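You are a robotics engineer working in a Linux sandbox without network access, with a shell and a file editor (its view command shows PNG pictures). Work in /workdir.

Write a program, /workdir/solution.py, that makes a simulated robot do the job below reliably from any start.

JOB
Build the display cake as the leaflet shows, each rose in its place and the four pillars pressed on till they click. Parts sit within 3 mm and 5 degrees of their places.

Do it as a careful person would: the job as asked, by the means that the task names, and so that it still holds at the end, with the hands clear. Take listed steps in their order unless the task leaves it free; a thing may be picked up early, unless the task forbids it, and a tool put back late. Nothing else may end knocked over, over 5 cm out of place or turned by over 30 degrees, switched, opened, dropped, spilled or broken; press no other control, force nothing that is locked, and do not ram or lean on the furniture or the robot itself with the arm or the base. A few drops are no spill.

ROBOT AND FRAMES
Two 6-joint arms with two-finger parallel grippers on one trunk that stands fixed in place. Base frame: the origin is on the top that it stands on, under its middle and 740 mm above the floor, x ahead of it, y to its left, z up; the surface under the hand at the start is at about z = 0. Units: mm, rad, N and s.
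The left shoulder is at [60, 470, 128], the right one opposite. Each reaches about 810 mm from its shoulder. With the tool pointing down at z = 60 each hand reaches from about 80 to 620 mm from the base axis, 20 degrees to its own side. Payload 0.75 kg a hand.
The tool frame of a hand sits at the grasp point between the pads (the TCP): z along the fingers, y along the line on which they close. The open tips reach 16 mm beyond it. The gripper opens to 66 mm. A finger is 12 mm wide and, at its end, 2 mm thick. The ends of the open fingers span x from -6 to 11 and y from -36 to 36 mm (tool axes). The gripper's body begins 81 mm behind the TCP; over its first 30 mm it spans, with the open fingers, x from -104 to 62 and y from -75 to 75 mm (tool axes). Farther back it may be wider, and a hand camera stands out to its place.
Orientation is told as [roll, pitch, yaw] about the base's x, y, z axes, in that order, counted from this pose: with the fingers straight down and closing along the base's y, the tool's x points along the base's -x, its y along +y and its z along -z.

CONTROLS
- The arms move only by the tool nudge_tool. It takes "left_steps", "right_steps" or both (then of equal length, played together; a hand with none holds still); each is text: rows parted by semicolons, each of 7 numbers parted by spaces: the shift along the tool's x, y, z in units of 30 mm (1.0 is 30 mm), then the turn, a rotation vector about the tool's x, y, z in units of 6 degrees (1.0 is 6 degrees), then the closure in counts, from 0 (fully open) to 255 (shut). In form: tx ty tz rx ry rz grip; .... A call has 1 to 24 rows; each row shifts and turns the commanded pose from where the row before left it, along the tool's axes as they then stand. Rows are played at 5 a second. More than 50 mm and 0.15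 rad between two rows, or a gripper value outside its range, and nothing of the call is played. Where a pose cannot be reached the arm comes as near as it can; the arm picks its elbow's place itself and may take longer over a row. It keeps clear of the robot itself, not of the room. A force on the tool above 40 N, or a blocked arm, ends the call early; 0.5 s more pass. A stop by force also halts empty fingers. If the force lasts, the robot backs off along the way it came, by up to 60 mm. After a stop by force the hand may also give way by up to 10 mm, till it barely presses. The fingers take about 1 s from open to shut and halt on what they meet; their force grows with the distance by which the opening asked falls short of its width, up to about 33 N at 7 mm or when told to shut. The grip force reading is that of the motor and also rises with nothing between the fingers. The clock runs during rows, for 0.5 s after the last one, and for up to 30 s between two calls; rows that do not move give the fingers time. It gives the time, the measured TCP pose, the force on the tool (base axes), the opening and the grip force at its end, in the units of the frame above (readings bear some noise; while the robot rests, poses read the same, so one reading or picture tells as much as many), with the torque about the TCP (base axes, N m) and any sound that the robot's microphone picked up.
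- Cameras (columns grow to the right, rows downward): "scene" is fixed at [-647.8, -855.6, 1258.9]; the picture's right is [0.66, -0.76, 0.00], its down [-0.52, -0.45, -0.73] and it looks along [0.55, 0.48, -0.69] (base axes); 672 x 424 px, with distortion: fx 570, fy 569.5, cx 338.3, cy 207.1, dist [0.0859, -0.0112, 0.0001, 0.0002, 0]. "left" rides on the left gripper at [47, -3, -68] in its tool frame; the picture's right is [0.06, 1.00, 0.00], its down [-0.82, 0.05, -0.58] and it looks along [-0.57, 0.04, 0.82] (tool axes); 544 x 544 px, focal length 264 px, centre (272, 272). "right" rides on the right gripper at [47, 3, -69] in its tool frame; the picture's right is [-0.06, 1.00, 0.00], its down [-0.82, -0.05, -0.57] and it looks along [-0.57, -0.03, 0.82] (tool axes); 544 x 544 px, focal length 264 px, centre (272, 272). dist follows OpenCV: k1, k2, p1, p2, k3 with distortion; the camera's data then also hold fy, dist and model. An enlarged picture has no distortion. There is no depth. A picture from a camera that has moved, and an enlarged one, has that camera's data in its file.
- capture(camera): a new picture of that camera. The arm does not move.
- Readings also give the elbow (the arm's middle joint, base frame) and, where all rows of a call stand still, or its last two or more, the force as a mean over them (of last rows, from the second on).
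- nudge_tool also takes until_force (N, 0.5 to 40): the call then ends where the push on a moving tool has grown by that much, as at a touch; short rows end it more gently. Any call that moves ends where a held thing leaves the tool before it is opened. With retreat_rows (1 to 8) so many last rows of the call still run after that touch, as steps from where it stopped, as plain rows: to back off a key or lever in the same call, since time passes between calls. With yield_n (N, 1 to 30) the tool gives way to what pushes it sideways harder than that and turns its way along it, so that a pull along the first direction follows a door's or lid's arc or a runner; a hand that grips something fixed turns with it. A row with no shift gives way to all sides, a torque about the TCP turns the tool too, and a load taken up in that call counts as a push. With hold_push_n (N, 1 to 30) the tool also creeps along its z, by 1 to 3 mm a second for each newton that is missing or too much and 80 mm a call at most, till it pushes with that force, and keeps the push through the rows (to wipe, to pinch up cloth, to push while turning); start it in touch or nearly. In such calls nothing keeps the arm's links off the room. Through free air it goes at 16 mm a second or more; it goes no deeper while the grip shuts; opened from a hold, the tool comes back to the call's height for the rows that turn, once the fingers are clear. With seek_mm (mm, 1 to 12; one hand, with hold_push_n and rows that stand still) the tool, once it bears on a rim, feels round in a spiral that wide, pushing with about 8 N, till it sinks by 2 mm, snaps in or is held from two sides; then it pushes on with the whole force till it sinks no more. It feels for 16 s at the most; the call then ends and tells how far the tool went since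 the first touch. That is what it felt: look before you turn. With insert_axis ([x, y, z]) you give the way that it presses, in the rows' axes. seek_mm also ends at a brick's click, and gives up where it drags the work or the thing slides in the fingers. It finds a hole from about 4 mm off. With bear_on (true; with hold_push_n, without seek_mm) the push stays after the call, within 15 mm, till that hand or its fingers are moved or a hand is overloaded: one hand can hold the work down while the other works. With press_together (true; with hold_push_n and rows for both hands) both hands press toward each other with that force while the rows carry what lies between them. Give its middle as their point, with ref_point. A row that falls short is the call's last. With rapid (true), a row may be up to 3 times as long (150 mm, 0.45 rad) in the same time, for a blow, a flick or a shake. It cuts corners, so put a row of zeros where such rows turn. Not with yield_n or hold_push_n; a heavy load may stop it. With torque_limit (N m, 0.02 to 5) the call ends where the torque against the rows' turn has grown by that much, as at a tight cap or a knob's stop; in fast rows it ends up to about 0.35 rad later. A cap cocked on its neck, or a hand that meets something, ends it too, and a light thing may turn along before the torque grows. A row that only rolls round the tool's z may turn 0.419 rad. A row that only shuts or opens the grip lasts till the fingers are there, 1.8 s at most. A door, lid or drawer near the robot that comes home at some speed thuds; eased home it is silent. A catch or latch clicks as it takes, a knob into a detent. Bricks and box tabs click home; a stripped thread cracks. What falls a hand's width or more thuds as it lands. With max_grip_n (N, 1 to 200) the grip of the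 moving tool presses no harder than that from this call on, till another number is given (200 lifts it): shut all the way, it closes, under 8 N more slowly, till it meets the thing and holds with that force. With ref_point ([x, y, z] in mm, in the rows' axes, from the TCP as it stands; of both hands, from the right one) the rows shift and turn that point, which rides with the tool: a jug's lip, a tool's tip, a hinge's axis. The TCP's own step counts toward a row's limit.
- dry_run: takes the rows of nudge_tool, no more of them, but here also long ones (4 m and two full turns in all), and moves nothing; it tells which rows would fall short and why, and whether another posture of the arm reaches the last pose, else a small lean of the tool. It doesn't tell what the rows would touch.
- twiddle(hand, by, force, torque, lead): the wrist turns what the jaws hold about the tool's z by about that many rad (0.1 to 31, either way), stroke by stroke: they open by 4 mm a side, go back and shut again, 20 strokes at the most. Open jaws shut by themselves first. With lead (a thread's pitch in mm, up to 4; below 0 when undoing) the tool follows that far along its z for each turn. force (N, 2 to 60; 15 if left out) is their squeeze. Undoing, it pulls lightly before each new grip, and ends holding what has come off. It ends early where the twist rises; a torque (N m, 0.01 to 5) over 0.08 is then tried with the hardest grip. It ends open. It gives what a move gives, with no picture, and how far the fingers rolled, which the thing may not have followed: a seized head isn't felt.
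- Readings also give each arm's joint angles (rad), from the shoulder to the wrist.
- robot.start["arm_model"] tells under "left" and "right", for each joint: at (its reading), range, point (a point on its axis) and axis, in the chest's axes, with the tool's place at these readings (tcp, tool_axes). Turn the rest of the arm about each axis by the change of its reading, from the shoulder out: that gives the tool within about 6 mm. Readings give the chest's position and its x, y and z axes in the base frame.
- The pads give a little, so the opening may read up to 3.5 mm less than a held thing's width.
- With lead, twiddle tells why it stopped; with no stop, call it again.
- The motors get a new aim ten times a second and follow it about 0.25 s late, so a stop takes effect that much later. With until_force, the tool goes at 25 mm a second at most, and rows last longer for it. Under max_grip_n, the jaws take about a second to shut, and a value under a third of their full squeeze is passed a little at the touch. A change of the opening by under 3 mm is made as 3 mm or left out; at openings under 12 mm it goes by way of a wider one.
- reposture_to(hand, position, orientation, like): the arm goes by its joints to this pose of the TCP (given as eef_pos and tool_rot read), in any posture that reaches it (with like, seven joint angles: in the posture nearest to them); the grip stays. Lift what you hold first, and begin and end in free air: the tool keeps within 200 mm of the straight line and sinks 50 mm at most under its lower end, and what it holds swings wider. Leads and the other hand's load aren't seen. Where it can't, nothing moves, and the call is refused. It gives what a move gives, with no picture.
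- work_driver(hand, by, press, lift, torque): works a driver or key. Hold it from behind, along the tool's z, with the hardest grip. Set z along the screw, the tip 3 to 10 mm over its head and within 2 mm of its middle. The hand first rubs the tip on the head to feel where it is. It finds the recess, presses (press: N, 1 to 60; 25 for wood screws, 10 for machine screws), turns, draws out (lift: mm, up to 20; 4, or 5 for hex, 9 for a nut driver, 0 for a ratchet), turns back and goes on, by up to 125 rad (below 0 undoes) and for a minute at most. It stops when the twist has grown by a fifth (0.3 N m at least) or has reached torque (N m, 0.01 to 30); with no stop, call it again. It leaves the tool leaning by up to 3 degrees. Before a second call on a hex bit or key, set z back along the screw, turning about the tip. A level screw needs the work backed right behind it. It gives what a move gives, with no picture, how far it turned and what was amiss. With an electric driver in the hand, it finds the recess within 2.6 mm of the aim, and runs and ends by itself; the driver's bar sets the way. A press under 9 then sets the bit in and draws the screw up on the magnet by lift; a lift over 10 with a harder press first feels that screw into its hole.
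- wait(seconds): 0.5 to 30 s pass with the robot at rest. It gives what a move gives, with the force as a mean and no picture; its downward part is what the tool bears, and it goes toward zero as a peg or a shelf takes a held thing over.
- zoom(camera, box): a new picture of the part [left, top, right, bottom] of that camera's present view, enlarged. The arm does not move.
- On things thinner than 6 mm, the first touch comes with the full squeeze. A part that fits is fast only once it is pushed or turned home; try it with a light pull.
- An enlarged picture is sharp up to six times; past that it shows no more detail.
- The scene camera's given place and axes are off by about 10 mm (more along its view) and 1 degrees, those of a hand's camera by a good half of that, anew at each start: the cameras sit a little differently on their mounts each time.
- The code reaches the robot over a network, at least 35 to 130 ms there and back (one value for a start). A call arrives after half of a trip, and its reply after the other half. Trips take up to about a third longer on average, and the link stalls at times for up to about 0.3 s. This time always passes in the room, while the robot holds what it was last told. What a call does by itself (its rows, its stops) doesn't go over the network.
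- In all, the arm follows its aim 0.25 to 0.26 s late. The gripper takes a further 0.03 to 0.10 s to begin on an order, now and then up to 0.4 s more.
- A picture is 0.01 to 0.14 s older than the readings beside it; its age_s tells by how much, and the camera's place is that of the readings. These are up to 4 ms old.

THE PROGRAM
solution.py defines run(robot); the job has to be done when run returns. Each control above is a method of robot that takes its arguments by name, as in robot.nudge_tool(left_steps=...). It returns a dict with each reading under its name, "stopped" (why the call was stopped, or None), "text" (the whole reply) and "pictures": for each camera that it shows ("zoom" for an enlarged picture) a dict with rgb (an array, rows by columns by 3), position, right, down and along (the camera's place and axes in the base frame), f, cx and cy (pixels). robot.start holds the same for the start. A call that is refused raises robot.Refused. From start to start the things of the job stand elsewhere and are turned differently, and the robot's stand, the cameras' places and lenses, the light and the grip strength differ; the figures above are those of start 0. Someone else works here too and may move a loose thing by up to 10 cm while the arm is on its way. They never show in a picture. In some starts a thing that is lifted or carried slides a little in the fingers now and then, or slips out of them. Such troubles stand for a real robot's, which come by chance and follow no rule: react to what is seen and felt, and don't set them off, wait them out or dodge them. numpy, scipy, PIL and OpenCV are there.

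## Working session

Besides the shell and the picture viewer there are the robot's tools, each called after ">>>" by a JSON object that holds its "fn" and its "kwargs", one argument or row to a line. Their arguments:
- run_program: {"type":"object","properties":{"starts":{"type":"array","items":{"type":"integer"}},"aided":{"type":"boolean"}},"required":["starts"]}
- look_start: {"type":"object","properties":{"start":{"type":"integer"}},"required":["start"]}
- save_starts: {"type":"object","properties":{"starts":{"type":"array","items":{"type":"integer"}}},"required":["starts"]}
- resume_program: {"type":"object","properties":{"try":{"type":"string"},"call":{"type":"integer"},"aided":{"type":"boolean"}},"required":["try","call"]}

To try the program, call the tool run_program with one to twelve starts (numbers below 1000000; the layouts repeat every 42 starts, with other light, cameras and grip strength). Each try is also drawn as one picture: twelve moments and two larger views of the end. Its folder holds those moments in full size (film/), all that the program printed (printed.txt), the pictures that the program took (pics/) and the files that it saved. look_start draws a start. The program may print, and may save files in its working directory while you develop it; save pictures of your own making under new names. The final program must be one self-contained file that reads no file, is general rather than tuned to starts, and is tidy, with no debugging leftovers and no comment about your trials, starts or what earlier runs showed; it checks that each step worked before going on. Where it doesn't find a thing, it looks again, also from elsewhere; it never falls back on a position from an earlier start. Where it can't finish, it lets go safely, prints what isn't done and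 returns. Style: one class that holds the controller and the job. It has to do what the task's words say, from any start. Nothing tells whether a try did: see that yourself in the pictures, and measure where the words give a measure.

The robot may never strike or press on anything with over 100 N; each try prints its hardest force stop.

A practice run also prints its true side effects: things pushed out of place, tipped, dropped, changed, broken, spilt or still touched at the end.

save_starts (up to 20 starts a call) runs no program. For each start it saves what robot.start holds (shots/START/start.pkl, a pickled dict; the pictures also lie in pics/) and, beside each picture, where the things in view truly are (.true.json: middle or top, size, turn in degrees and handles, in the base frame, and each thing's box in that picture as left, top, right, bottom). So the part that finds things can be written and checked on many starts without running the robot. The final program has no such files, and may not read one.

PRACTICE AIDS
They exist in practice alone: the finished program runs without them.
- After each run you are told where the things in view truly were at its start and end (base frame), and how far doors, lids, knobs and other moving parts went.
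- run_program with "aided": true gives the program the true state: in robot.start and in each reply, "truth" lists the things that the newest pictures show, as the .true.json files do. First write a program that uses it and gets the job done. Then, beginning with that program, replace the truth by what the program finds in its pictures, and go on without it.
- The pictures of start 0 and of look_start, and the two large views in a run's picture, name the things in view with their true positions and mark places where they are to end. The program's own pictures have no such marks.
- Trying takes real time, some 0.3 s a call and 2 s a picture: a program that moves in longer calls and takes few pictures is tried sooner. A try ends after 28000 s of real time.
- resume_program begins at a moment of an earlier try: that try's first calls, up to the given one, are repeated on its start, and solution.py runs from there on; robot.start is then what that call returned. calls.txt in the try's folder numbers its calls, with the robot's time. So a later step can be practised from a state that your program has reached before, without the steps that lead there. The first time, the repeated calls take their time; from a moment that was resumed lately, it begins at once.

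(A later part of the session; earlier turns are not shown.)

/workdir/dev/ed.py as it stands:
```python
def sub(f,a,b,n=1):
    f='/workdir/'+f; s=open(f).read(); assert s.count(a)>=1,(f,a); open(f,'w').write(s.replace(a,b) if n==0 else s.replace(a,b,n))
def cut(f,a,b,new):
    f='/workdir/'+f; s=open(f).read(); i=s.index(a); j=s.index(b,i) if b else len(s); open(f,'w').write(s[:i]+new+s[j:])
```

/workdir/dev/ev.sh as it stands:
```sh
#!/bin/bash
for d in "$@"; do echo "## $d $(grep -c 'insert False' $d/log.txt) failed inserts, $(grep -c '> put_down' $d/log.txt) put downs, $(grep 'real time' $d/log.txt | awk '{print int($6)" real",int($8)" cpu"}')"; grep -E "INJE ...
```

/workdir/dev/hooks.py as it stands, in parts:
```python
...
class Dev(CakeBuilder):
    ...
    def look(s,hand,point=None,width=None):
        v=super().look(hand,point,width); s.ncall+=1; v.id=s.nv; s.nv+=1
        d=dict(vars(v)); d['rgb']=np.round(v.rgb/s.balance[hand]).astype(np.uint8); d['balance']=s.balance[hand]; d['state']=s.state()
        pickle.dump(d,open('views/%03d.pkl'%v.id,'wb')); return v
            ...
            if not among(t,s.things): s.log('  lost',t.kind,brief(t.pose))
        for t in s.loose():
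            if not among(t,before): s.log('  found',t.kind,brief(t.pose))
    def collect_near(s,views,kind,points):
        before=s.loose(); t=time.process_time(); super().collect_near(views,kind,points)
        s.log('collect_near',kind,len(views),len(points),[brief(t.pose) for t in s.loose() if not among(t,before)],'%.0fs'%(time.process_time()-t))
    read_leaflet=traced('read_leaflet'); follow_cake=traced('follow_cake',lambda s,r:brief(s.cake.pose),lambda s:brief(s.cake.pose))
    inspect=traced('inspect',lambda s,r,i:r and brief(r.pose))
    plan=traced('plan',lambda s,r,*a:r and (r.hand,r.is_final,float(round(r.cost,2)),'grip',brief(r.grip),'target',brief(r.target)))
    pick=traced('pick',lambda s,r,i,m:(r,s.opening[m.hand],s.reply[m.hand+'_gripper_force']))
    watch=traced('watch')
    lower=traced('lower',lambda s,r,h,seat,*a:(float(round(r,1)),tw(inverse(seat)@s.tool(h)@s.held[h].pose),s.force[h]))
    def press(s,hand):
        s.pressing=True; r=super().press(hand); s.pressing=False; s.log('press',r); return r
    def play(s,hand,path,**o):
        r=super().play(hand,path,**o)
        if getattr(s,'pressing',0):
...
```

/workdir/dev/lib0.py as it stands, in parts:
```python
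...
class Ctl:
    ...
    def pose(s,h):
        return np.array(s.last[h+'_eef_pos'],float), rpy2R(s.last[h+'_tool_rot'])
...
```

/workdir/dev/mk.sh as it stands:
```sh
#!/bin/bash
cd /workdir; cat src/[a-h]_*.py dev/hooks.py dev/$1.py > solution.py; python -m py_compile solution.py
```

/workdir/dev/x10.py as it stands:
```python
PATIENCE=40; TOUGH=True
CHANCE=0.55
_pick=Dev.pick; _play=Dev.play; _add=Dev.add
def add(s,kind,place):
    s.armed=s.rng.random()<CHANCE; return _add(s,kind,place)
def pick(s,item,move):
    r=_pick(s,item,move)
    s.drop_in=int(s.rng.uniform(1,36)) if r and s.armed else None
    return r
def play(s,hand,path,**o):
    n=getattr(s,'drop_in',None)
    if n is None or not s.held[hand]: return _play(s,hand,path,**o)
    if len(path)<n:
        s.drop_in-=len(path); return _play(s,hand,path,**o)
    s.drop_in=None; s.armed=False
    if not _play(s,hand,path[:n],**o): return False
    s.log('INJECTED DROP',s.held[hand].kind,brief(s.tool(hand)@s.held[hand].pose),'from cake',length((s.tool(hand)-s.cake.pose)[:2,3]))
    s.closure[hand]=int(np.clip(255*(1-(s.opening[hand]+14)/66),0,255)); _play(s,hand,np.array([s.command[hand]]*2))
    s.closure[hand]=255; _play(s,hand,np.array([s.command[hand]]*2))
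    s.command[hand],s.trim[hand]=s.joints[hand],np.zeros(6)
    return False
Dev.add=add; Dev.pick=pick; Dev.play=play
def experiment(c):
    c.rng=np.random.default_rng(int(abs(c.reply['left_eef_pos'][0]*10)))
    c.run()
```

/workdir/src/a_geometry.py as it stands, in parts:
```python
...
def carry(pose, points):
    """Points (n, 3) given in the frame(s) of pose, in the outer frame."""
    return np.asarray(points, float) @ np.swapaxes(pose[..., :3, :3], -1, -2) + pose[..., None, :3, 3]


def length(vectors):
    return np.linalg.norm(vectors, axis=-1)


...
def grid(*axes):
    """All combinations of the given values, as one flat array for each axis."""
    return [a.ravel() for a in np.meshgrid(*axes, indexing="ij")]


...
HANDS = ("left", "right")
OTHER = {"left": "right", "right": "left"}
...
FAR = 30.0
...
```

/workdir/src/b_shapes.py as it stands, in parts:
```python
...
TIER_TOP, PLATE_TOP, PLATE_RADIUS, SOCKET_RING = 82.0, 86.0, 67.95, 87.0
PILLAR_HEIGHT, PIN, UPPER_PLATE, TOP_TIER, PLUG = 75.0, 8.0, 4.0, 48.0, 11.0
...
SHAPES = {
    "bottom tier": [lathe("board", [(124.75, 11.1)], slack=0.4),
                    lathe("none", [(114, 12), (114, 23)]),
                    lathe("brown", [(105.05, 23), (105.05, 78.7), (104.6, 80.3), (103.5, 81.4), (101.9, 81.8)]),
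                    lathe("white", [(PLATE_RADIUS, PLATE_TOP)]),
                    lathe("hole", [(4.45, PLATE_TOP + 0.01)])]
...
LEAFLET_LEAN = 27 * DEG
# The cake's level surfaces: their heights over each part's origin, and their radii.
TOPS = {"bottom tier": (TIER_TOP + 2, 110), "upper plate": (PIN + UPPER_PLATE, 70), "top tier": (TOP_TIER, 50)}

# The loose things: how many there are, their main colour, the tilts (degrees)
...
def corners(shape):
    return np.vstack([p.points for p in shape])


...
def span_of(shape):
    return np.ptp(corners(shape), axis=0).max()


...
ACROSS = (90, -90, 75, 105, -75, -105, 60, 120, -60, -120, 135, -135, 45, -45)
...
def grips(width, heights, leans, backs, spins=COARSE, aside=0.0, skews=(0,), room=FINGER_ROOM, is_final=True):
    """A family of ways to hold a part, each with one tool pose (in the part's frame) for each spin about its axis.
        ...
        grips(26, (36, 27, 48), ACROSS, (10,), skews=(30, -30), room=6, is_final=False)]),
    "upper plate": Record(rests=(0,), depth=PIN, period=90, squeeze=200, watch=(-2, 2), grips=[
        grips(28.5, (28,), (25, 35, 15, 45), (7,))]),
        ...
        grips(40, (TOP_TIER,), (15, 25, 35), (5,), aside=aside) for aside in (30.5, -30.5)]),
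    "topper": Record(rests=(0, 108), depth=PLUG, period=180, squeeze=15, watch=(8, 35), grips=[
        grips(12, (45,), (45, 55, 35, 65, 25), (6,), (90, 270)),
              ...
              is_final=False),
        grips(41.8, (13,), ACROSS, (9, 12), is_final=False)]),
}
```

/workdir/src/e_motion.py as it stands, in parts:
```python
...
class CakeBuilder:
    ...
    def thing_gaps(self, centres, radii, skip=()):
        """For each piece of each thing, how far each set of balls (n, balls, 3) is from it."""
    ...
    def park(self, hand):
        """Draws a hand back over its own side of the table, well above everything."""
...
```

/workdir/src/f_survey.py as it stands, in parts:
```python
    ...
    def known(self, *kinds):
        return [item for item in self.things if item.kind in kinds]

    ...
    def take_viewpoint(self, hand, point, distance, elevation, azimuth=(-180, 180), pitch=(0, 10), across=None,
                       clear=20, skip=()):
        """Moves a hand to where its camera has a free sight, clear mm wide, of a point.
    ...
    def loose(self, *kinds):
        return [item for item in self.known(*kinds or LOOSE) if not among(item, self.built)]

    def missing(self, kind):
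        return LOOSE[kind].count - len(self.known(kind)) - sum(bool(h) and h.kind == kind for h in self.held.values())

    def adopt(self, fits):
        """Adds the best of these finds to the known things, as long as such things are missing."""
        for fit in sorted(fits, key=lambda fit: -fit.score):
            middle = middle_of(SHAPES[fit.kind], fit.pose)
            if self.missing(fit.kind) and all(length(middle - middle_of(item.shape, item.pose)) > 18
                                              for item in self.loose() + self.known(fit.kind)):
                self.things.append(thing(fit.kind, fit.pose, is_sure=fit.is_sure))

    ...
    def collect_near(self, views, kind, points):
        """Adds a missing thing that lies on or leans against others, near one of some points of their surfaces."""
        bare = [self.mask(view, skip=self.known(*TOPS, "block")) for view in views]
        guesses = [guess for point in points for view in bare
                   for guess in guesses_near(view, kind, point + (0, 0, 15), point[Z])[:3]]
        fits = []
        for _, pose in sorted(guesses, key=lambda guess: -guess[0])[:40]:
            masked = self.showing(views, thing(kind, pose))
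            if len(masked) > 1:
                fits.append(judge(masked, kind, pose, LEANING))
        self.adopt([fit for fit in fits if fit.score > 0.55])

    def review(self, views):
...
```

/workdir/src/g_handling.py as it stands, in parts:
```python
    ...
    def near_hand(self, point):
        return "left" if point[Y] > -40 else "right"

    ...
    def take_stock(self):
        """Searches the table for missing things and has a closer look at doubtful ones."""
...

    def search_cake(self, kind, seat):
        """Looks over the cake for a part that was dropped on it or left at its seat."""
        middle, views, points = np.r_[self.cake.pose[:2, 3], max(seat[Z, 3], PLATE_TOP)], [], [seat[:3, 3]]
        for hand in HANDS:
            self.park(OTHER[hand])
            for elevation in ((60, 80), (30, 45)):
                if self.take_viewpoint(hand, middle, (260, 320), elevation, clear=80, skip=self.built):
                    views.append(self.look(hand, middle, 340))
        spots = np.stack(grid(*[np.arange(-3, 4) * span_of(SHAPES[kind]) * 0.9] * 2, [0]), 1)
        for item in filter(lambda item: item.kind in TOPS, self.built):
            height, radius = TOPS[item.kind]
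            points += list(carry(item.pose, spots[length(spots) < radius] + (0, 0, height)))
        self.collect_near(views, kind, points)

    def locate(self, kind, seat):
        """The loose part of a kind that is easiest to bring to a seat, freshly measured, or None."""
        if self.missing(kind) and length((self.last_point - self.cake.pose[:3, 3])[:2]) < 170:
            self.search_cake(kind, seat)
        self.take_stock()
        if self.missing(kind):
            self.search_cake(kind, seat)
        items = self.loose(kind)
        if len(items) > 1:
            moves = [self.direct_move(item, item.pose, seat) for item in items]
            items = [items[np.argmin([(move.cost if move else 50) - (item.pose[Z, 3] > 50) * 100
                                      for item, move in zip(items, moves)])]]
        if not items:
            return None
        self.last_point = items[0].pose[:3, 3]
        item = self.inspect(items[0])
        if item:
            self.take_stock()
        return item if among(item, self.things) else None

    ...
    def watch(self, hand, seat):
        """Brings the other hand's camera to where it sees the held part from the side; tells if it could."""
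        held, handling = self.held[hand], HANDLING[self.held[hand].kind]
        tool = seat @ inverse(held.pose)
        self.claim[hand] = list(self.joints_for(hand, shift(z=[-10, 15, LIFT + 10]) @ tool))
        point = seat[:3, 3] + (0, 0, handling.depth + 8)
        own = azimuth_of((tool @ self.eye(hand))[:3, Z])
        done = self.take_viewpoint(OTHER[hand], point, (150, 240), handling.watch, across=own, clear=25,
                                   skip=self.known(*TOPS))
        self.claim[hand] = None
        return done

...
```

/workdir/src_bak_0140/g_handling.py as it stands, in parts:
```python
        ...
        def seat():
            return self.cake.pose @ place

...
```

```bash
cd /workdir; cat > /tmp/e.py <<'EOF'
exec(open('/workdir/dev/ed.py').read())
b='src/b_shapes.py'; g='src/g_handling.py'; f='src/f_survey.py'
sub(b,'rests=(0, 108)','rests=(0,)')
sub(b,'grips(41.8, (13,), ACROSS, (9, 12), is_final=False)','grips(41.8, (13,), ACROSS, (9, 12), (0, 180), is_final=False)')
sub(b,'''# The cake's level surfaces: their heights over each part's origin, and their radii.
TOPS = {"bottom tier": (TIER_TOP + 2, 110), "upper plate": (PIN + UPPER_PLATE, 70), "top tier": (TOP_TIER, 50)}
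''','''# The level tops on which a part may come to lie: their heights over each thing's origin, and their radii.
TOPS = {"bottom tier": (TIER_TOP + 2, 110), "upper plate": (PIN + UPPER_PLATE, 70), "top tier": (TOP_TIER, 50),
        "block": (24, 120)}
''')
sub(f,'self.known(*TOPS, "block")','self.known(*TOPS)')
sub(f,'''        self.adopt([fit for fit in fits if fit.score > 0.55])
''','''        core = [(0, 0, 0.7 * corners(SHAPES[kind])[:, Z].max())]
        self.adopt([fit for fit in fits if fit.score > 0.55
                    and np.min(self.thing_gaps(carry(fit.pose[None], core), np.zeros(1)), initial=FAR) > 0])
''')
cut(g,'    def search_cake(self','        items = self.loose(kind)','''    def search_on(self, kind, bases, points):
        """Looks for a missing part on top of some things that stand together, and at some points over them."""
        spots, views = np.stack(grid(*[np.arange(-3, 4) * span_of(SHAPES[kind]) * 0.9] * 2, [0]), 1), []
        for item in filter(lambda item: item.kind in TOPS, bases):
            height, radius = TOPS[item.kind]
            points = points + list(carry(item.pose, spots[length(spots) < radius] + (0, 0, height)))
        middle = np.r_[bases[0].pose[:2, 3], np.max(points, 0)[Z]]
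        for hand in HANDS if bases is self.built else [self.near_hand(middle)] * 2:
            self.park(OTHER[hand])
            for elevation in ((60, 80), (30, 45)):
                if self.take_viewpoint(hand, middle, (260, 320), elevation, clear=80, skip=bases):
                    views.append(self.look(hand, middle, 340))
        self.collect_near(views, kind, points)

    def locate(self, kind, seat):
        """The loose part of a kind that is easiest to bring to a seat, freshly measured, or None."""
        if self.missing(kind) and length((self.last_point - self.cake.pose[:3, 3])[:2]) < 170:
            self.search_on(kind, self.built, [seat[:3, 3]])
        self.take_stock()
        for bases, points in [(self.built, [seat[:3, 3]])] + [([item], []) for item in self.loose(*TOPS)]:
            if self.missing(kind):
                self.search_on(kind, bases, points)
''')
EOF
python /tmp/e.py; grep -n "search_cake" src/* dev/hooks.py; grep -n -B3 -A3 "collect_near" runs/023_start5/log.txt | cut -c1-160 | head -60; grep -n "collect_near" runs/023_start{1,14}/log.txt | cut -c1-170 | head -20
(OMP_NUM_THREADS=1 timeout 560 python dev/t50.py 2 150 t > /tmp/a2.txt 2>&1; wait); cat /tmp/a2.txt
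```

```text
71-[261 440 v63] INJECTED DROP pink rose [273.3  -8.3  86.7] tilt 0.1 az 133 head 59.4 from cake 92.32351065059929
72-[265 447 v63] fit_part None 
73-[265 447 v63] GIVE UP left 0.0
74:[282 475 v67] collect_near pink rose 4 38 ['[275.6  -7.3  66.7] tilt 5.2 az -149 head -1.7'] 98s
75:[289 518 v69] collect_near pink rose 2 3 ['[273.3  -8.7  66.8] tilt 0.1 az -87 head 2.7'] 5s
76-[289 518 v69] inspect [273.3  -8.7  66.8] tilt 0.1 az -87 head 2.7 
77-[291 524 v69] plan ('left', True, 2.54, 'grip', '[-1.5  5.6 38.9] tilt 140.0 az -75 head 105.0', 'target', '[274.3  -8.   66.8] tilt 0.0 az -14 head 14.2') 
78-[302 537 v70] pick (True, 26.2, 7.5) 
--
170-[582 879 v125] in hand False 0.97 moved [-0. -0.  0.  0.  0. -0.] open 0.0
171-[582 879 v125] fit_part None 
172-[582 879 v125] GIVE UP right 0.0
173:[650 993 v145] collect_near pillar 4 10 [] 12s
174-[656 1012 v147]   found pillar [ 271.9 -282.5   12.7] tilt 90.8 az 54 head -126.2
175:[656 1012 v147] collect_near pillar 2 3 [] 2s
176-[656 1012 v147] inspect [ 271.9 -282.5   12.7] tilt 90.8 az 54 head -126.2 
177-[712 1113 v163] plan ('right', False, 2.7, 'grip', '[-13.   0.  22.] tilt 90.0 az 0 head 180.0', 'target', '[ 232.1 -261.8   12.6] tilt 91.0 az -60 head 120
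178-[727 1129 v164] pick (True, 22.7, 32.8) 
--
181-[734 1140 v166] in hand True 1.00 moved [-0.4 -0.2  0.  -0.1  2.1 -0.2] open 22.7
182-[739 1145 v166] lower (0.3, array([-0.3,  0.1,  0.1, -0.1, -0.1,  0.3]), array([-0.8, -0.1,  9.1])) 
183-[741 1147 v166] put_down None 
184:[811 1271 v186] collect_near pillar 4 10 [] 11s
185-[817 1290 v188]   found pillar [ 236.8 -259.7   12.2] tilt 91.0 az -60 head 122.0
186:[817 1290 v188] collect_near pillar 2 3 [] 2s
187-[817 1290 v188] inspect [ 236.8 -259.7   12.2] tilt 91.0 az -60 head 122.0 
188-[874 1391 v204] plan ('right', True, 1.75, 'grip', '[-7.7  0.  49.4] tilt 130.0 az 0 head 180.0', 'target', '[305.8 -27.4  86. ] tilt 0.0 az 111 head 104.0'
189-[890 1412 v205] pick (True, 14.7, 32.4) 
--
206-[937 1466 v213] add pillar True
207-[937 1466 v213] SAVED step7
208-[937 1466 v213] ===== pillar
209:[1009 1595 v233] collect_near pillar 4 10 [] 9s
210-[1015 1614 v235]   found pillar [ 319.4 -519.2   13.7] tilt 91.5 az 154 head -23.8
211:[1015 1614 v235] collect_near pillar 2 3 [] 2s
212-[1015 1614 v235] inspect [ 319.4 -519.2   13.7] tilt 91.5 az 154 head -23.8 
213-[1071 1716 v251] plan ('right', False, 2.87, 'grip', '[-13.   0.  22.] tilt 90.0 az -0 head -0.0', 'target', '[ 270.  -226.6   12.6] tilt 91.0 az -60 head 1
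214-[1084 1732 v252] pick (False, 38.9, 0.1) 
215:[1154 1857 v272] collect_near pillar 4 10 [] 10s
216-[1160 1877 v274]   found pillar [ 321.  -515.7   12.4] tilt 91.3 az 154 head -24.4
217:[1160 1877 v274] collect_near pillar 2 3 [] 2s
218-[1160 1877 v274] inspect [ 321.  -515.7   12.4] tilt 91.3 az 154 head -24.4 
219-[1215 1979 v290] plan ('right', False, 3.24, 'grip', '[-13.   -1.1  22. ] tilt 90.0 az 5 head -175.0', 'target', '[ 297.8 -452.3   12.6] tilt 91.0 az 100 he
220-[1227 1995 v291] pick (True, 21.4, 33.0) 
--
223-[1233 2003 v293] in hand True 1.00 moved [-0.1 -0.1  0.  -0.1  0.1 -0.7] open 21.4
224-[1242 2011 v293] lower (0.2, array([-0.1, -0.5,  0.1,  0.1, -0. , -0. ]), array([ 2.2, -0.1,  0.3])) 
225-[1244 2014 v293] put_down None 
226:[1312 2128 v313] collect_near pillar 4 10 [] 10s
227-[1318 2146 v315]   found pillar [ 298.5 -452.    12.6] tilt 90.9 az 100 head -85.4
228:[1318 2146 v315] collect_near pillar 2 3 [] 2s
229-[1318 2146 v315] inspect [ 298.5 -452.    12.6] tilt 90.9 az 100 head -85.4 
230-[1374 2243 v331] plan ('right', True, 1.68, 'grip', '[-7.7  0.  49.4] tilt 130.0 az 0 head 180.0', 'target', '[ 377.  -101.5   86. ] tilt 0.0 az 91 head 74.
231-[1384 2256 v332] pick (True, 14.7, 33.1) 
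--
248-[1425 2303 v340] add pillar True
249-[1425 2303 v340] SAVED step8
250-[1425 2303 v340] ===== pillar
251:[1492 2420 v360] collect_near pillar 4 10 [] 9s
252:[1559 2541 v380] collect_near pillar 4 10 [] 10s
runs/023_start1/log.txt:100:[386 585 v86] collect_near white rose 4 38 ['[ 281.  -101.3   67.1] tilt 4.9 az -93 head 3.1'] 81s
runs/023_start1/log.txt:101:[392 624 v88] collect_near white rose 2 3 ['[ 281.1 -100.9   67.2] tilt 6.6 az -98 head -3.7'] 4s
runs/023_start1/log.txt:103:[398 638 v90] collect_near white rose 2 3 ['[ 282.  -101.4   66.9] tilt 5.6 az -116 head -0.9'] 4s
runs/023_start1/log.txt:166:[587 870 v124] collect_near pillar 4 10 [] 11s
runs/023_start1/log.txt:167:[661 1026 v144] collect_near pillar 4 10 ['[312.4 -88.1  87.9] tilt 0.3 az 67 head 8.6'] 12s
runs/023_start1/log.txt:168:[667 1047 v146] collect_near pillar 2 3 [] 2s
runs/023_start1/log.txt:170:[681 1075 v150] collect_near pillar 4 10 [] 10s
runs/023_start1/log.txt:175:[755 1236 v170] collect_near pillar 4 10 ['[312.2 -88.   87.7] tilt 0.3 az 62 head 0.1'] 11s
runs/023_start1/log.txt:176:[761 1256 v172] collect_near pillar 2 3 ['[312.4 -88.2  87.9] tilt 0.3 az 66 head -0.6'] 2s
runs/023_start1/log.txt:180:[779 1290 v175] collect_near pillar 2 3 ['[312.3 -88.   87.9] tilt 0.3 az 64 head 6.7'] 2s
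runs/023_start1/log.txt:214:[873 1412 v192] collect_near pillar 4 10 [] 10s
runs/023_start1/log.txt:285:[1071 1672 v228] collect_near upper plate 3 2 ['[347.3 -54.6  75.5] tilt 0.4 az -103 head 16.7'] 1s
runs/023_start1/log.txt:286:[1077 1683 v230] collect_near upper plate 2 3 ['[347.1 -54.1  75. ] tilt 0.1 az -91 head -10.9'] 0s
runs/023_start1/log.txt:289:[1083 1692 v232] collect_near upper plate 2 3 ['[347.5 -54.   75.1] tilt 1.1 az 51 head 10.5'] 1s
runs/023_start1/log.txt:292:[1089 1704 v234] collect_near upper plate 2 3 ['[346.6 -54.7  87.6] tilt 12.7 az -72 head 7.6'] 1s
runs/023_start1/log.txt:295:[1095 1715 v236] collect_near upper plate 2 3 ['[347.7 -54.5  76.4] tilt 1.7 az 22 head -0.4'] 0s
runs/023_start1/log.txt:298:[1102 1730 v238] collect_near upper plate 2 3 ['[347.6 -53.9  75.5] tilt 1.0 az 53 head 9.9'] 1s
runs/023_start1/log.txt:301:[1109 1745 v240] collect_near upper plate 2 3 ['[347.5 -54.2  75.5] tilt 1.3 az 41 head -3.7'] 1s
runs/023_start1/log.txt:304:[1115 1756 v242] collect_near upper plate 2 3 ['[347.  -54.4  75.4] tilt 0.4 az -87 head -3.4'] 0s
runs/023_start1/log.txt:307:[1121 1765 v244] collect_near upper plate 2 3 ['[347.  -54.1  75.2] tilt 0.3 az -164 head -4.5'] 0s
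022_start10 4 pillar [ 249. -274.   13.] tilt 91 gap 7 takes [] 1s
022_start16 10 topper [ 85. 258.  25.] tilt 108 gap 30 takes [] 0s
/022_start2 2 yellow rose [123. 311.   2.] tilt 55 gap 7 takes [] 0s
rose {'detour': 38, 'direct': 17, 'NONE': 1}
plate {'direct': 12}
pillar {'detour': 22, 'direct': 31, 'NONE': 1}
tier {'direct': 15}
topper {'detour': 12, 'NONE': 1}
```

```bash
cd /workdir; sed -i 's/^CHANCE=0.55/CHANCE=0.45/' dev/x10.py; sed -i "s/r and (r.hand,r.is_final,float/r and (r.hand,r.is_final,float(r.family.width),float(r.family.opening),float/" dev/hooks.py; dev/mk.sh x10
```

```text
(no output)
```

>>> {"fn": "run_program", "kwargs": {
  "starts": [1,3,5,11,13,14,17,6]
}}

```text
start 1: the program ran to its end; ended at 1813 s after 1270 calls; force stops 0; side effects: none; picture: runs/026_start1/film.png
truly, at the start (base frame, mm): bottom tier middle [350.0, -50.0, 49.0], turned -90.0 degrees; red paste rose middle [488.0, 269.0, 18.0], turned -63.0 degrees; pink paste rose middle [169.0, 143.0, 18.0], turned 45.0 degrees; yellow paste rose middle [394.0, 309.0, 18.0], turned -60.0 degrees; white paste rose middle [572.0, 100.0, 18.0], turned -11.0 degrees; upper plate middle [422.0, -259.0, 17.0], turned -90.0 degrees; top tier middle [440.0, 158.0, 24.0], turned -85.0 degrees; heart topper middle [390.0, 400.0, 31.0], turned 144.0 degrees; cake pillar middle [160.0, -191.0, 11.0], turned -5.0 degrees; cake pillar middle [294.0, -335.0, 11.0], turned 45.0 degrees; cake pillar middle [281.0, -262.0, 11.0], turned 15.0 degrees; cake pillar middle [361.0, -449.0, 11.0], turned 50.0 degrees; flower block middle [320.0, 225.0, 12.0], turned -90.0 degrees; display cake leaflet middle [608.0, -287.0, 133.0], turned -89.0 degrees
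truly, at the end (base frame, mm): bottom tier middle [295.0, -50.0, 49.0], turned -91.0 degrees; red paste rose middle [295.0, -51.0, 92.0], turned 58.0 degrees; pink paste rose middle [228.0, 5.0, 84.0], turned 131.0 degrees; yellow paste rose middle [208.0, -48.0, 84.0], turned 162.0 degrees; white paste rose middle [226.0, -102.0, 84.0], turned 175.0 degrees; upper plate middle [296.0, -51.0, 170.0], turned -1.0 degrees; top tier middle [296.0, -51.0, 189.0], turned -123.0 degrees; heart topper middle [296.0, -52.0, 232.0], turned -90.0 degrees; cake pillar middle [331.0, -87.0, 124.0], turned -83.0 degrees; cake pillar middle [260.0, -14.0, 124.0], turned -78.0 degrees; cake pillar middle [259.0, -86.0, 124.0], turned -109.0 degrees; cake pillar middle [332.0, -15.0, 124.0], turned -30.0 degrees; display cake leaflet middle [608.0, -287.0, 133.0], turned -89.0 degrees; flower block middle [319.0, 225.0, 12.0], turned -90.0 degrees
The cake is built.

start 3: the program ran to its end; ended at 1444 s after 1081 calls; force stops 0; side effects: none; picture: runs/026_start3/film.png
truly, at the start (base frame, mm): bottom tier middle [300.0, -50.0, 49.0], turned -90.0 degrees; red paste rose middle [239.0, 409.0, 22.0], turned -124.0 degrees; pink paste rose middle [387.0, 130.0, 18.0], turned -139.0 degrees; yellow paste rose middle [75.0, 226.0, 18.0], turned -69.0 degrees; white paste rose middle [134.0, 111.0, 18.0], turned 4.0 degrees; upper plate middle [375.0, -381.0, 17.0], turned -90.0 degrees; top tier middle [515.0, 228.0, 24.0], turned -21.0 degrees; heart topper middle [501.0, 11.0, 31.0], turned -6.0 degrees; cake pillar middle [309.0, -510.0, 11.0], turned 55.0 degrees; cake pillar middle [227.0, -330.0, 11.0], turned -129.0 degrees; cake pillar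 middle [287.0, -234.0, 11.0], turned -49.0 degrees; cake pillar middle [114.0, -217.0, 11.0], turned 110.0 degrees; flower block middle [270.0, 225.0, 12.0], turned -90.0 degrees; display cake leaflet middle [558.0, -273.0, 133.0], turned -89.0 degrees
truly, at the end (base frame, mm): bottom tier middle [299.0, -52.0, 49.0], turned -90.0 degrees; red paste rose middle [299.0, -52.0, 92.0], turned -150.0 degrees; pink paste rose middle [231.0, 2.0, 84.0], turned -29.0 degrees; yellow paste rose middle [213.0, -51.0, 84.0], turned -71.0 degrees; white paste rose middle [231.0, -106.0, 84.0], turned -73.0 degrees; upper plate middle [300.0, -52.0, 170.0], turned -90.0 degrees; top tier middle [299.0, -52.0, 189.0], turned -64.0 degrees; heart topper middle [300.0, -53.0, 232.0], turned -90.0 degrees; cake pillar middle [263.0, -16.0, 124.0], turned -72.0 degrees; cake pillar middle [263.0, -88.0, 124.0], turned -60.0 degrees; cake pillar middle [335.0, -16.0, 124.0], turned -54.0 degrees; cake pillar middle [335.0, -88.0, 124.0], turned -48.0 degrees; flower block middle [270.0, 225.0, 12.0], turned -90.0 degrees; display cake leaflet middle [558.0, -273.0, 133.0], turned -89.0 degrees
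The cake is built.

start 5: the program ran to its end; ended at 1480 s after 1081 calls; force stops 6, the hardest at 48 N; side effects: none; picture: runs/026_start5/film.png
truly, at the start (base frame, mm): bottom tier middle [336.0, -66.0, 49.0], turned -91.0 degrees; red paste rose middle [477.0, 339.0, 18.0], turned -153.0 degrees; pink paste rose middle [128.0, -7.0, 18.0], turned -84.0 degrees; yellow paste rose middle [445.0, 439.0, 18.0], turned -154.0 degrees; white paste rose middle [420.0, 283.0, 18.0], turned -92.0 degrees; upper plate middle [431.0, -310.0, 17.0], turned -75.0 degrees; top tier middle [469.0, 178.0, 24.0], turned 114.0 degrees; heart topper middle [125.0, 269.0, 31.0], turned -73.0 degrees; cake pillar middle [288.0, -255.0, 11.0], turned 54.0 degrees; cake pillar middle [385.0, -468.0, 11.0], turned -26.0 degrees; cake pillar middle [216.0, -333.0, 11.0], turned 92.0 degrees; cake pillar middle [279.0, -506.0, 11.0], turned 153.0 degrees; flower block middle [320.0, 225.0, 12.0], turned -90.0 degrees; display cake leaflet middle [627.0, -302.0, 133.0], turned -90.0 degrees
truly, at the end (base frame, mm): bottom tier middle [334.0, -70.0, 49.0], turned -92.0 degrees; red paste rose middle [334.0, -71.0, 92.0], turned 88.0 degrees; pink paste rose middle [267.0, -14.0, 84.0], turned 132.0 degrees; yellow paste rose middle [247.0, -67.0, 84.0], turned 104.0 degrees; white paste rose middle [264.0, -121.0, 84.0], turned -167.0 degrees; upper plate middle [462.0, -325.0, 17.0], turned 109.0 degrees; top tier middle [469.0, 178.0, 24.0], turned 114.0 degrees; heart topper middle [125.0, 269.0, 31.0], turned -73.0 degrees; cake pillar middle [368.0, -107.0, 124.0], turned -82.0 degrees; cake pillar middle [299.0, -33.0, 124.0], turned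 -72.0 degrees; cake pillar middle [371.0, -35.0, 124.0], turned -105.0 degrees; cake pillar middle [297.0, -105.0, 124.0], turned -132.0 degrees; flower block middle [320.0, 225.0, 12.0], turned -90.0 degrees; display cake leaflet middle [627.0, -302.0, 133.0], turned -90.0 degrees
Not done: fitting the upper plate, and the steps after it.

start 11: the program ran to its end; ended at 2178 s after 1587 calls; force stops 0; side effects: none; picture: runs/026_start11/film.png
truly, at the start (base frame, mm): 
truly, at the end (base frame, mm): bottom tier middle [288.0, -28.0, 49.0], turned -93.0 degrees; red paste rose middle [288.0, -29.0, 92.0], turned 87.0 degrees; pink paste rose middle [223.0, 29.0, 84.0], turned -116.0 degrees; yellow paste rose middle [202.0, -24.0, 84.0], turned -169.0 degrees; white paste rose middle [217.0, -79.0, 84.0], turned 57.0 degrees; upper plate middle [288.0, -28.0, 170.0], turned 87.0 degrees; top tier middle [241.0, 218.0, 24.0], turned 159.0 degrees; heart topper middle [547.0, 14.0, 31.0], turned -46.0 degrees; cake pillar middle [254.0, 9.0, 124.0], turned -65.0 degrees; cake pillar middle [326.0, 6.0, 124.0], turned -99.0 degrees; cake pillar middle [250.0, -63.0, 124.0], turned -27.0 degrees; flower block middle [354.0, 230.0, 12.0], turned -89.0 degrees; display cake leaflet middle [632.0, -279.0, 133.0], turned -90.0 degrees
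Not done: fitting the top tier, and the steps after it.

start 13: the program ran to its end; ended at 1420 s after 1030 calls; force stops 0; side effects: none; picture: runs/026_start13/film.png
truly, at the start (base frame, mm): bottom tier middle [314.0, -62.0, 49.0], turned -85.0 degrees; red paste rose middle [472.0, 266.0, 18.0], turned 84.0 degrees; pink paste rose middle [209.0, 141.0, 18.0], turned 0.0 degrees; yellow paste rose middle [138.0, 298.0, 18.0], turned 103.0 degrees; white paste rose middle [190.0, 228.0, 18.0], turned 97.0 degrees; upper plate middle [401.0, -471.0, 17.0], turned -148.0 degrees; top tier middle [566.0, 129.0, 24.0], turned 20.0 degrees; heart topper middle [520.0, 283.0, 31.0], turned -105.0 degrees; cake pillar middle [120.0, -339.0, 11.0], turned 148.0 degrees; cake pillar middle [284.0, -295.0, 11.0], turned -83.0 degrees; cake pillar middle [468.0, -339.0, 11.0], turned 166.0 degrees; cake pillar middle [229.0, -437.0, 11.0], turned 28.0 degrees; flower block middle [320.0, 225.0, 12.0], turned -90.0 degrees; display cake leaflet middle [631.0, -290.0, 133.0], turned -90.0 degrees
truly, at the end (base frame, mm): bottom tier middle [313.0, -65.0, 49.0], turned -85.0 degrees; red paste rose middle [313.0, -65.0, 92.0], turned 4.0 degrees; pink paste rose middle [240.0, -17.0, 84.0], turned 76.0 degrees; yellow paste rose middle [227.0, -72.0, 84.0], turned 113.0 degrees; white paste rose middle [249.0, -124.0, 84.0], turned 98.0 degrees; upper plate middle [313.0, -65.0, 170.0], turned -85.0 degrees; top tier middle [314.0, -65.0, 189.0], turned -14.0 degrees; heart topper middle [314.0, -66.0, 232.0], turned -86.0 degrees; cake pillar middle [280.0, -104.0, 124.0], turned -92.0 degrees; cake pillar middle [275.0, -32.0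, 124.0], turned -73.0 degrees; cake pillar middle [352.0, -98.0, 124.0], turned -133.0 degrees; cake pillar middle [346.0, -26.0, 124.0], turned -101.0 degrees; flower block middle [320.0, 225.0, 12.0], turned -90.0 degrees; display cake leaflet middle [631.0, -290.0, 133.0], turned -90.0 degrees
The cake is built.

start 14: the program ran to its end; ended at 4890 s after 3028 calls; force stops 0; side effects: none; picture: runs/026_start14/film.png
truly, at the start (base frame, mm): bottom tier middle [350.0, -50.0, 49.0], turned -90.0 degrees; red paste rose middle [445.0, 320.0, 18.0], turned 160.0 degrees; pink paste rose middle [149.0, 222.0, 18.0], turned -153.0 degrees; yellow paste rose middle [373.0, 389.0, 18.0], turned -71.0 degrees; white paste rose middle [172.0, 137.0, 18.0], turned -16.0 degrees; upper plate middle [381.0, -261.0, 17.0], turned -89.0 degrees; top tier middle [515.0, 174.0, 24.0], turned -175.0 degrees; heart topper middle [516.0, 283.0, 31.0], turned 39.0 degrees; cake pillar middle [205.0, -342.0, 11.0], turned -73.0 degrees; cake pillar middle [271.0, -381.0, 11.0], turned 87.0 degrees; cake pillar middle [415.0, -472.0, 11.0], turned 173.0 degrees; cake pillar middle [434.0, -378.0, 11.0], turned 26.0 degrees; flower block middle [320.0, 225.0, 12.0], turned -90.0 degrees; display cake leaflet middle [631.0, -291.0, 133.0], turned -91.0 degrees
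truly, at the end (base frame, mm): bottom tier middle [349.0, -53.0, 49.0], turned -91.0 degrees; red paste rose middle [348.0, -54.0, 92.0], turned 162.0 degrees; pink paste rose middle [281.0, 1.0, 84.0], turned -58.0 degrees; yellow paste rose middle [262.0, -52.0, 84.0], turned -76.0 degrees; white paste rose middle [280.0, -105.0, 84.0], turned -118.0 degrees; upper plate middle [381.0, -261.0, 17.0], turned -89.0 degrees; top tier middle [515.0, 174.0, 24.0], turned -175.0 degrees; heart topper middle [516.0, 283.0, 31.0], turned 39.0 degrees; cake pillar middle [399.0, -274.0, 23.0], turned -41.0 degrees; cake pillar middle [385.0, -18.0, 124.0], turned -104.0 degrees; cake pillar middle [384.0, -90.0, 124.0], turned -82.0 degrees; cake pillar middle [313.0, -17.0, 124.0], turned -56.0 degrees; flower block middle [317.0, 228.0, 12.0], turned -91.0 degrees; display cake leaflet middle [631.0, -291.0, 133.0], turned -91.0 degrees
Not done: fitting the pillar, and the steps after it.

start 17: the program ran to its end; ended at 652 s after 419 calls; force stops 0; side effects: none; picture: runs/026_start17/film.png
truly, at the start (base frame, mm): bottom tier middle [338.0, -53.0, 49.0], turned -90.0 degrees; red paste rose middle [463.0, 293.0, 18.0], turned -22.0 degrees; pink paste rose middle [145.0, 292.0, 18.0], turned -24.0 degrees; yellow paste rose middle [541.0, 36.0, 18.0], turned 37.0 degrees; white paste rose middle [441.0, 235.0, 18.0], turned -129.0 degrees; upper plate middle [404.0, -273.0, 17.0], turned -173.0 degrees; top tier middle [435.0, 140.0, 24.0], turned -90.0 degrees; heart topper middle [289.0, 446.0, 31.0], turned 126.0 degrees; cake pillar middle [141.0, -296.0, 11.0], turned 169.0 degrees; cake pillar middle [172.0, -144.0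, 11.0], turned -75.0 degrees; cake pillar middle [280.0, -383.0, 11.0], turned 100.0 degrees; cake pillar middle [345.0, -514.0, 11.0], turned -80.0 degrees; flower block middle [320.0, 225.0, 12.0], turned -90.0 degrees; display cake leaflet middle [609.0, -357.0, 133.0], turned -89.0 degrees
truly, at the end (base frame, mm): bottom tier middle [338.0, -53.0, 49.0], turned -90.0 degrees; red paste rose middle [339.0, -53.0, 92.0], turned -20.0 degrees; pink paste rose middle [270.0, 0.0, 84.0], turned 57.0 degrees; yellow paste rose middle [498.0, 120.0, 11.0], turned 42.0 degrees; white paste rose middle [441.0, 235.0, 18.0], turned -129.0 degrees; upper plate middle [404.0, -273.0, 17.0], turned -173.0 degrees; top tier middle [435.0, 140.0, 24.0], turned -90.0 degrees; heart topper middle [289.0, 446.0, 31.0], turned 126.0 degrees; cake pillar middle [141.0, -296.0, 11.0], turned 169.0 degrees; cake pillar middle [172.0, -144.0, 11.0], turned -75.0 degrees; cake pillar middle [280.0, -383.0, 11.0], turned 100.0 degrees; cake pillar middle [345.0, -514.0, 11.0], turned -80.0 degrees; flower block middle [320.0, 225.0, 12.0], turned -90.0 degrees; display cake leaflet middle [609.0, -357.0, 133.0], turned -89.0 degrees
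Not done: fitting the yellow rose, and the steps after it.

start 6: the program ran to its end; ended at 1628 s after 1178 calls; force stops 0; side effects: none; picture: runs/026_start6/film.png
truly, at the start (base frame, mm): bottom tier middle [250.0, -50.0, 49.0], turned -90.0 degrees; red paste rose middle [522.0, 328.0, 23.0], turned -115.0 degrees; pink paste rose middle [312.0, 222.0, 18.0], turned 81.0 degrees; yellow paste rose middle [123.0, 319.0, 18.0], turned -115.0 degrees; white paste rose middle [454.0, 130.0, 18.0], turned -162.0 degrees; upper plate middle [325.0, -265.0, 17.0], turned -90.0 degrees; top tier middle [335.0, 140.0, 24.0], turned -90.0 degrees; heart topper middle [453.0, -26.0, 31.0], turned 151.0 degrees; cake pillar middle [189.0, -370.0, 11.0], turned 153.0 degrees; cake pillar middle [320.0, -389.0, 11.0], turned -83.0 degrees; cake pillar middle [126.0, -252.0, 11.0], turned 82.0 degrees; cake pillar middle [218.0, -496.0, 11.0], turned -40.0 degrees; flower block middle [220.0, 225.0, 12.0], turned -90.0 degrees; display cake leaflet middle [515.0, -300.0, 133.0], turned -90.0 degrees
truly, at the end (base frame, mm): bottom tier middle [238.0, -45.0, 49.0], turned -92.0 degrees; red paste rose middle [238.0, -45.0, 92.0], turned 169.0 degrees; pink paste rose middle [172.0, 11.0, 84.0], turned -92.0 degrees; yellow paste rose middle [151.0, -41.0, 84.0], turned 162.0 degrees; white paste rose middle [167.0, -96.0, 84.0], turned 92.0 degrees; upper plate middle [322.0, -154.0, 57.0], turned -86.0 degrees; top tier middle [335.0, 140.0, 24.0], turned -90.0 degrees; heart topper middle [453.0, -26.0, 31.0], turned 151.0 degrees; cake pillar middle [272.0, -83.0, 124.0], turned 76.0 degrees; cake pillar middle [203.0, -8.0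, 124.0], turned -104.0 degrees; cake pillar middle [200.0, -80.0, 124.0], turned 15.0 degrees; cake pillar middle [275.0, -11.0, 124.0], turned -90.0 degrees; display cake leaflet middle [518.0, -299.0, 133.0], turned -90.0 degrees; flower block middle [220.0, 225.0, 12.0], turned -90.0 degrees
Not done: fitting the upper plate, and the steps after it.
```

```bash
cd /workdir; W=170 dev/ev.sh runs/026_start{1,5,17,6} | grep -v "collect_near.*\[\] [0-9]s" | awk 'length($0)>0' | cut -c1-170 | head -150
```

```text
## runs/026_start1 0 failed inserts, 5 put downs, 1458 real 227 cpu
[63 117 v18] cake not seen right
[66 121 v19] cake not seen right
[70 130 v20] cake not seen right
[73 136 v21] cake not seen right
[81 151 v23] cake not seen left
[96 175 v28] cake not seen left
[111 203 v33] cake not seen left
[155 285 v47] prepare True misfit 43.01148251034847
[400 629 v100] INJECTED DROP white rose [ 231.1 -100.5   99.9] tilt 1.9 az -137 head -105.7 from cake 79.16415275055982
[402 634 v100] GIVE UP left 0.0
[420 663 v104] collect_near white rose 4 38 ['[ 230.4 -101.2   80.3] tilt 54.1 az 151 head 147.2'] 79s
[426 703 v106] collect_near white rose 2 3 ['[ 231.3 -102.7   82.2] tilt 56.7 az 151 head 144.8'] 4s
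[432 719 v108] collect_near white rose 2 3 ['[ 232.4 -103.7   84.8] tilt 61.2 az 149 head 157.6'] 4s
[601 937 v139] INJECTED DROP pillar [ 239.4 -199.4  121. ] tilt 73.6 az 35 head 96.1 from cake 130.6154428173513
[603 940 v139] travel failed right [262.67 -17.54 173.91]
[603 940 v139] in hand False 0.97 moved [-0. -0. -0.  0.  0.  0.] open 0.0
[603 940 v139] GIVE UP right 0.0
[620 968 v143] collect_near pillar 4 10 [] 10s
[814 1221 v175] INJECTED DROP pillar [ 250.7 -243.1  148.5] tilt 84.2 az 108 head 140.3 from cake 170.4669237035908
[815 1223 v175] NOTE None ['heard: thud']
[816 1224 v175] travel failed right [ 279.72 -307.39   70.05]
[816 1224 v175] GIVE UP right 0.0
[943 1377 v196] INJECTED DROP upper plate [ 395.3 -186.2  183.1] tilt 4.2 az 83 head 26.8 from cake 167.94326694939303
[945 1380 v196] travel failed right [297.04 -51.84 222.99]
[945 1380 v196] in hand False 0.76 moved [ 0.  0.  0. -0.  0. -0.] open 0.0
[945 1380 v196] GIVE UP right 0.0
[1053 1531 v221] INJECTED DROP top tier [395.   71.3 238.9] tilt 0.6 az 171 head -11.2 from cake 186.6383910642277
[1054 1533 v221] NOTE None ['heard: thud']
[1055 1537 v221] travel failed left [323.01 -34.7  267.15]
[1055 1537 v221] in hand False 0.95 moved [ 0.  0.  0.  0.  0. -0.] open 0.0
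[1055 1537 v221] GIVE UP left 0.0
[1157 1659 v241] INJECTED DROP topper [426.7 179.4 203.1] tilt 1.0 az 177 head 25.0 from cake 267.7606764060781
[1158 1661 v241] NOTE None ['heard: thud']
[1159 1663 v241] travel failed left [296.14 -45.57 288.9 ]
[1159 1663 v241] in hand False 1.00 moved [ 0.  0.  0. -0. -0. -0.] open 0.0
[1159 1663 v241] GIVE UP left 0.0
## runs/026_start5 0 failed inserts, 4 put downs, 1133 real 101 cpu
[79 158 v23] prepare True misfit 108.66278901527131
[195 343 v49] INJECTED DROP pink rose [129.6  -5.8 167.9] tilt 0.4 az -69 head -2.5 from cake 215.81793877372968
[196 344 v49] NOTE None ['heard: thud']
[197 348 v49] travel failed left [270.56  -2.3  148.28]
[197 348 v49] in hand False 0.75 moved [-0. -0.  0. -0.  0.  0.] open 0.0
[197 348 v49] GIVE UP left 0.0
[399 607 v87] INJECTED DROP white rose [430.7 295.3 223. ] tilt 0.9 az -54 head 6.4 from cake 367.7988340077122
[400 608 v87] NOTE None ['heard: thud']
[401 612 v87] travel failed left [ 274.13 -110.77  150.72]
[401 612 v87] in hand False 0.97 moved [-0. -0.  0.  0.  0.  0.] open 0.0
[401 612 v87] GIVE UP left 0.0
[660 949 v135] INJECTED DROP pillar [ 151.2 -291.5   32.8] tilt 90.6 az 20 head -174.8 from cake 265.11911513984654
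[662 951 v135] GIVE UP right 0.0
[846 1183 v167] INJECTED DROP upper plate [ 370.5 -117.1  186.9] tilt 1.0 az 27 head -1.1 from cake 58.57111637547678
[848 1186 v167] travel failed right [336.08 -69.23 221.3 ]
[848 1186 v167] in hand False 0.15 moved [-0. -0.  0.  0.  0. -0.] open 0.0
[848 1186 v167] GIVE UP right 0.0
[885 1236 v176] pick (False, 44.7, 0.1) 
[910 1263 v179] NOTE stopped in row 1 (right hand): the force on the tool passed its limit at 43 N (the readings are from after the stop); the commanded pose is now the m
[911 1265 v179] pick (False, 44.7, 0.0) 
[931 1287 v182] NOTE stopped in row 1 (right hand): the force on the tool passed its limit at 40 N (the readings are from after the stop); the commanded pose is now the m
[932 1288 v182] pick (False, 44.7, 0.1) 
[957 1315 v185] NOTE stopped in row 1 (right hand): the force on the tool passed its limit at 43 N (the readings are from after the stop); the commanded pose is now the m
[958 1316 v185] pick (False, 44.7, 0.1) 
[977 1339 v188] NOTE stopped in row 1 (right hand): the force on the tool passed its limit at 48 N (the readings are from after the stop); the commanded pose is now the m
[978 1340 v188] pick (False, 44.7, 0.1) 
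[998 1365 v191] NOTE stopped in row 2 (right hand): the force on the tool passed its limit at 40 N (the readings are from after the stop); the commanded pose is now the m
[999 1366 v191] pick (False, 44.7, 0.0) 
[1024 1393 v194] NOTE stopped in row 1 (right hand): the force on the tool passed its limit at 40 N (the readings are from after the stop); the commanded pose is now the 
[1025 1394 v194] pick (False, 44.7, 0.0) 
[1038 1414 v197] pick (False, 44.7, 0.0) 
[1051 1430 v200] pick (False, 44.7, 0.1) 
[1066 1453 v203] pick (False, 44.7, 0.0) 
[1078 1471 v206] pick (False, 44.7, 0.0) 
[1078 1471 v206] add upper plate False
## runs/026_start17 0 failed inserts, 1 put downs, 673 real 170 cpu
[48 92 v13] cake not seen right
[52 97 v14] cake not seen right
[81 150 v23] prepare True misfit 66.4699890182996
[317 462 v69] INJECTED DROP yellow rose [457.6   7.   88.8] tilt 15.9 az 69 head 29.8 from cake 145.84432122599904
[318 463 v69] NOTE None ['heard: thud']
[319 467 v69] travel failed right [246.45 -54.7  152.97]
[319 467 v69] in hand False 0.84 moved [ 0. -0.  0. -0.  0. -0.] open 0.0
[319 467 v69] GIVE UP right 0.0
[336 494 v73] collect_near yellow rose 4 38 [] 87s
[353 550 v78] plan None 
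[359 560 v80] plan None 
[366 569 v82] plan None 
[373 580 v84] plan None 
[380 590 v86] plan None 
[386 599 v88] plan None 
[392 608 v90] plan None 
[398 618 v92] plan None 
[404 627 v94] plan None 
[411 638 v96] plan None 
[418 647 v98] plan None 
[418 647 v98] add yellow rose False
## runs/026_start6 0 failed inserts, 11 put downs, 1279 real 138 cpu
[6 9 v1] cake not seen left
[9 12 v2] cake not seen left
[84 156 v25] prepare True misfit 54.032987957687624
[343 531 v77] INJECTED DROP yellow rose [225.8 228.6 161.8] tilt 1.8 az 39 head 20.8 from cake 282.7667685027514
[344 533 v77] NOTE None ['heard: thud']
[345 536 v77] travel failed left [169.99 -48.59 150.85]
[345 536 v77] in hand False 0.96 moved [ 0. -0.  0. -0. -0. -0.] open 0.0
[345 536 v77] GIVE UP left 0.0
[520 781 v105] travel failed left [481.85  43.56  67.45]
[520 781 v105] GIVE UP left 26.6
[852 1196 v164] INJECTED DROP pillar [ 209.6 -412.8  122.3] tilt 92.2 az 24 head -78.0 from cake 344.85673849814305
[854 1198 v164] travel failed right [ 248.79 -398.9    69.47]
[854 1198 v164] GIVE UP right 0.0
[944 1306 v180] INJECTED DROP pillar [ 221.  -367.2   96.4] tilt 88.9 az 96 head 14.0 from cake 280.60405716223045
[946 1308 v180] travel failed right [ 230.58 -363.77   70.15]
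[946 1308 v180] GIVE UP right 0.0
[1071 1473 v202] INJECTED DROP upper plate [ 312.8 -180.1  191.5] tilt 3.8 az 91 head 34.7 from cake 141.83720815631915
[1073 1476 v202] travel failed right [252.85 -55.56 221.59]
[1073 1476 v202] in hand False 0.09 moved [ 0.  0.  0.  0.  0. -0.] open 0.0
[1073 1476 v202] GIVE UP right 0.0
[1105 1525 v211] plan None 
[1111 1533 v213] plan None 
[1117 1542 v215] plan None 
[1123 1552 v217] plan None 
[1129 1560 v219] plan None 
[1135 1568 v221] plan None 
[1141 1578 v223] plan None 
[1157 1599 v226] pick (False, 44.7, 0.1) 
[1164 1609 v228] inspect None 
[1170 1616 v230] plan None 
[1176 1624 v232] plan None 
[1176 1624 v232] add upper plate False
```

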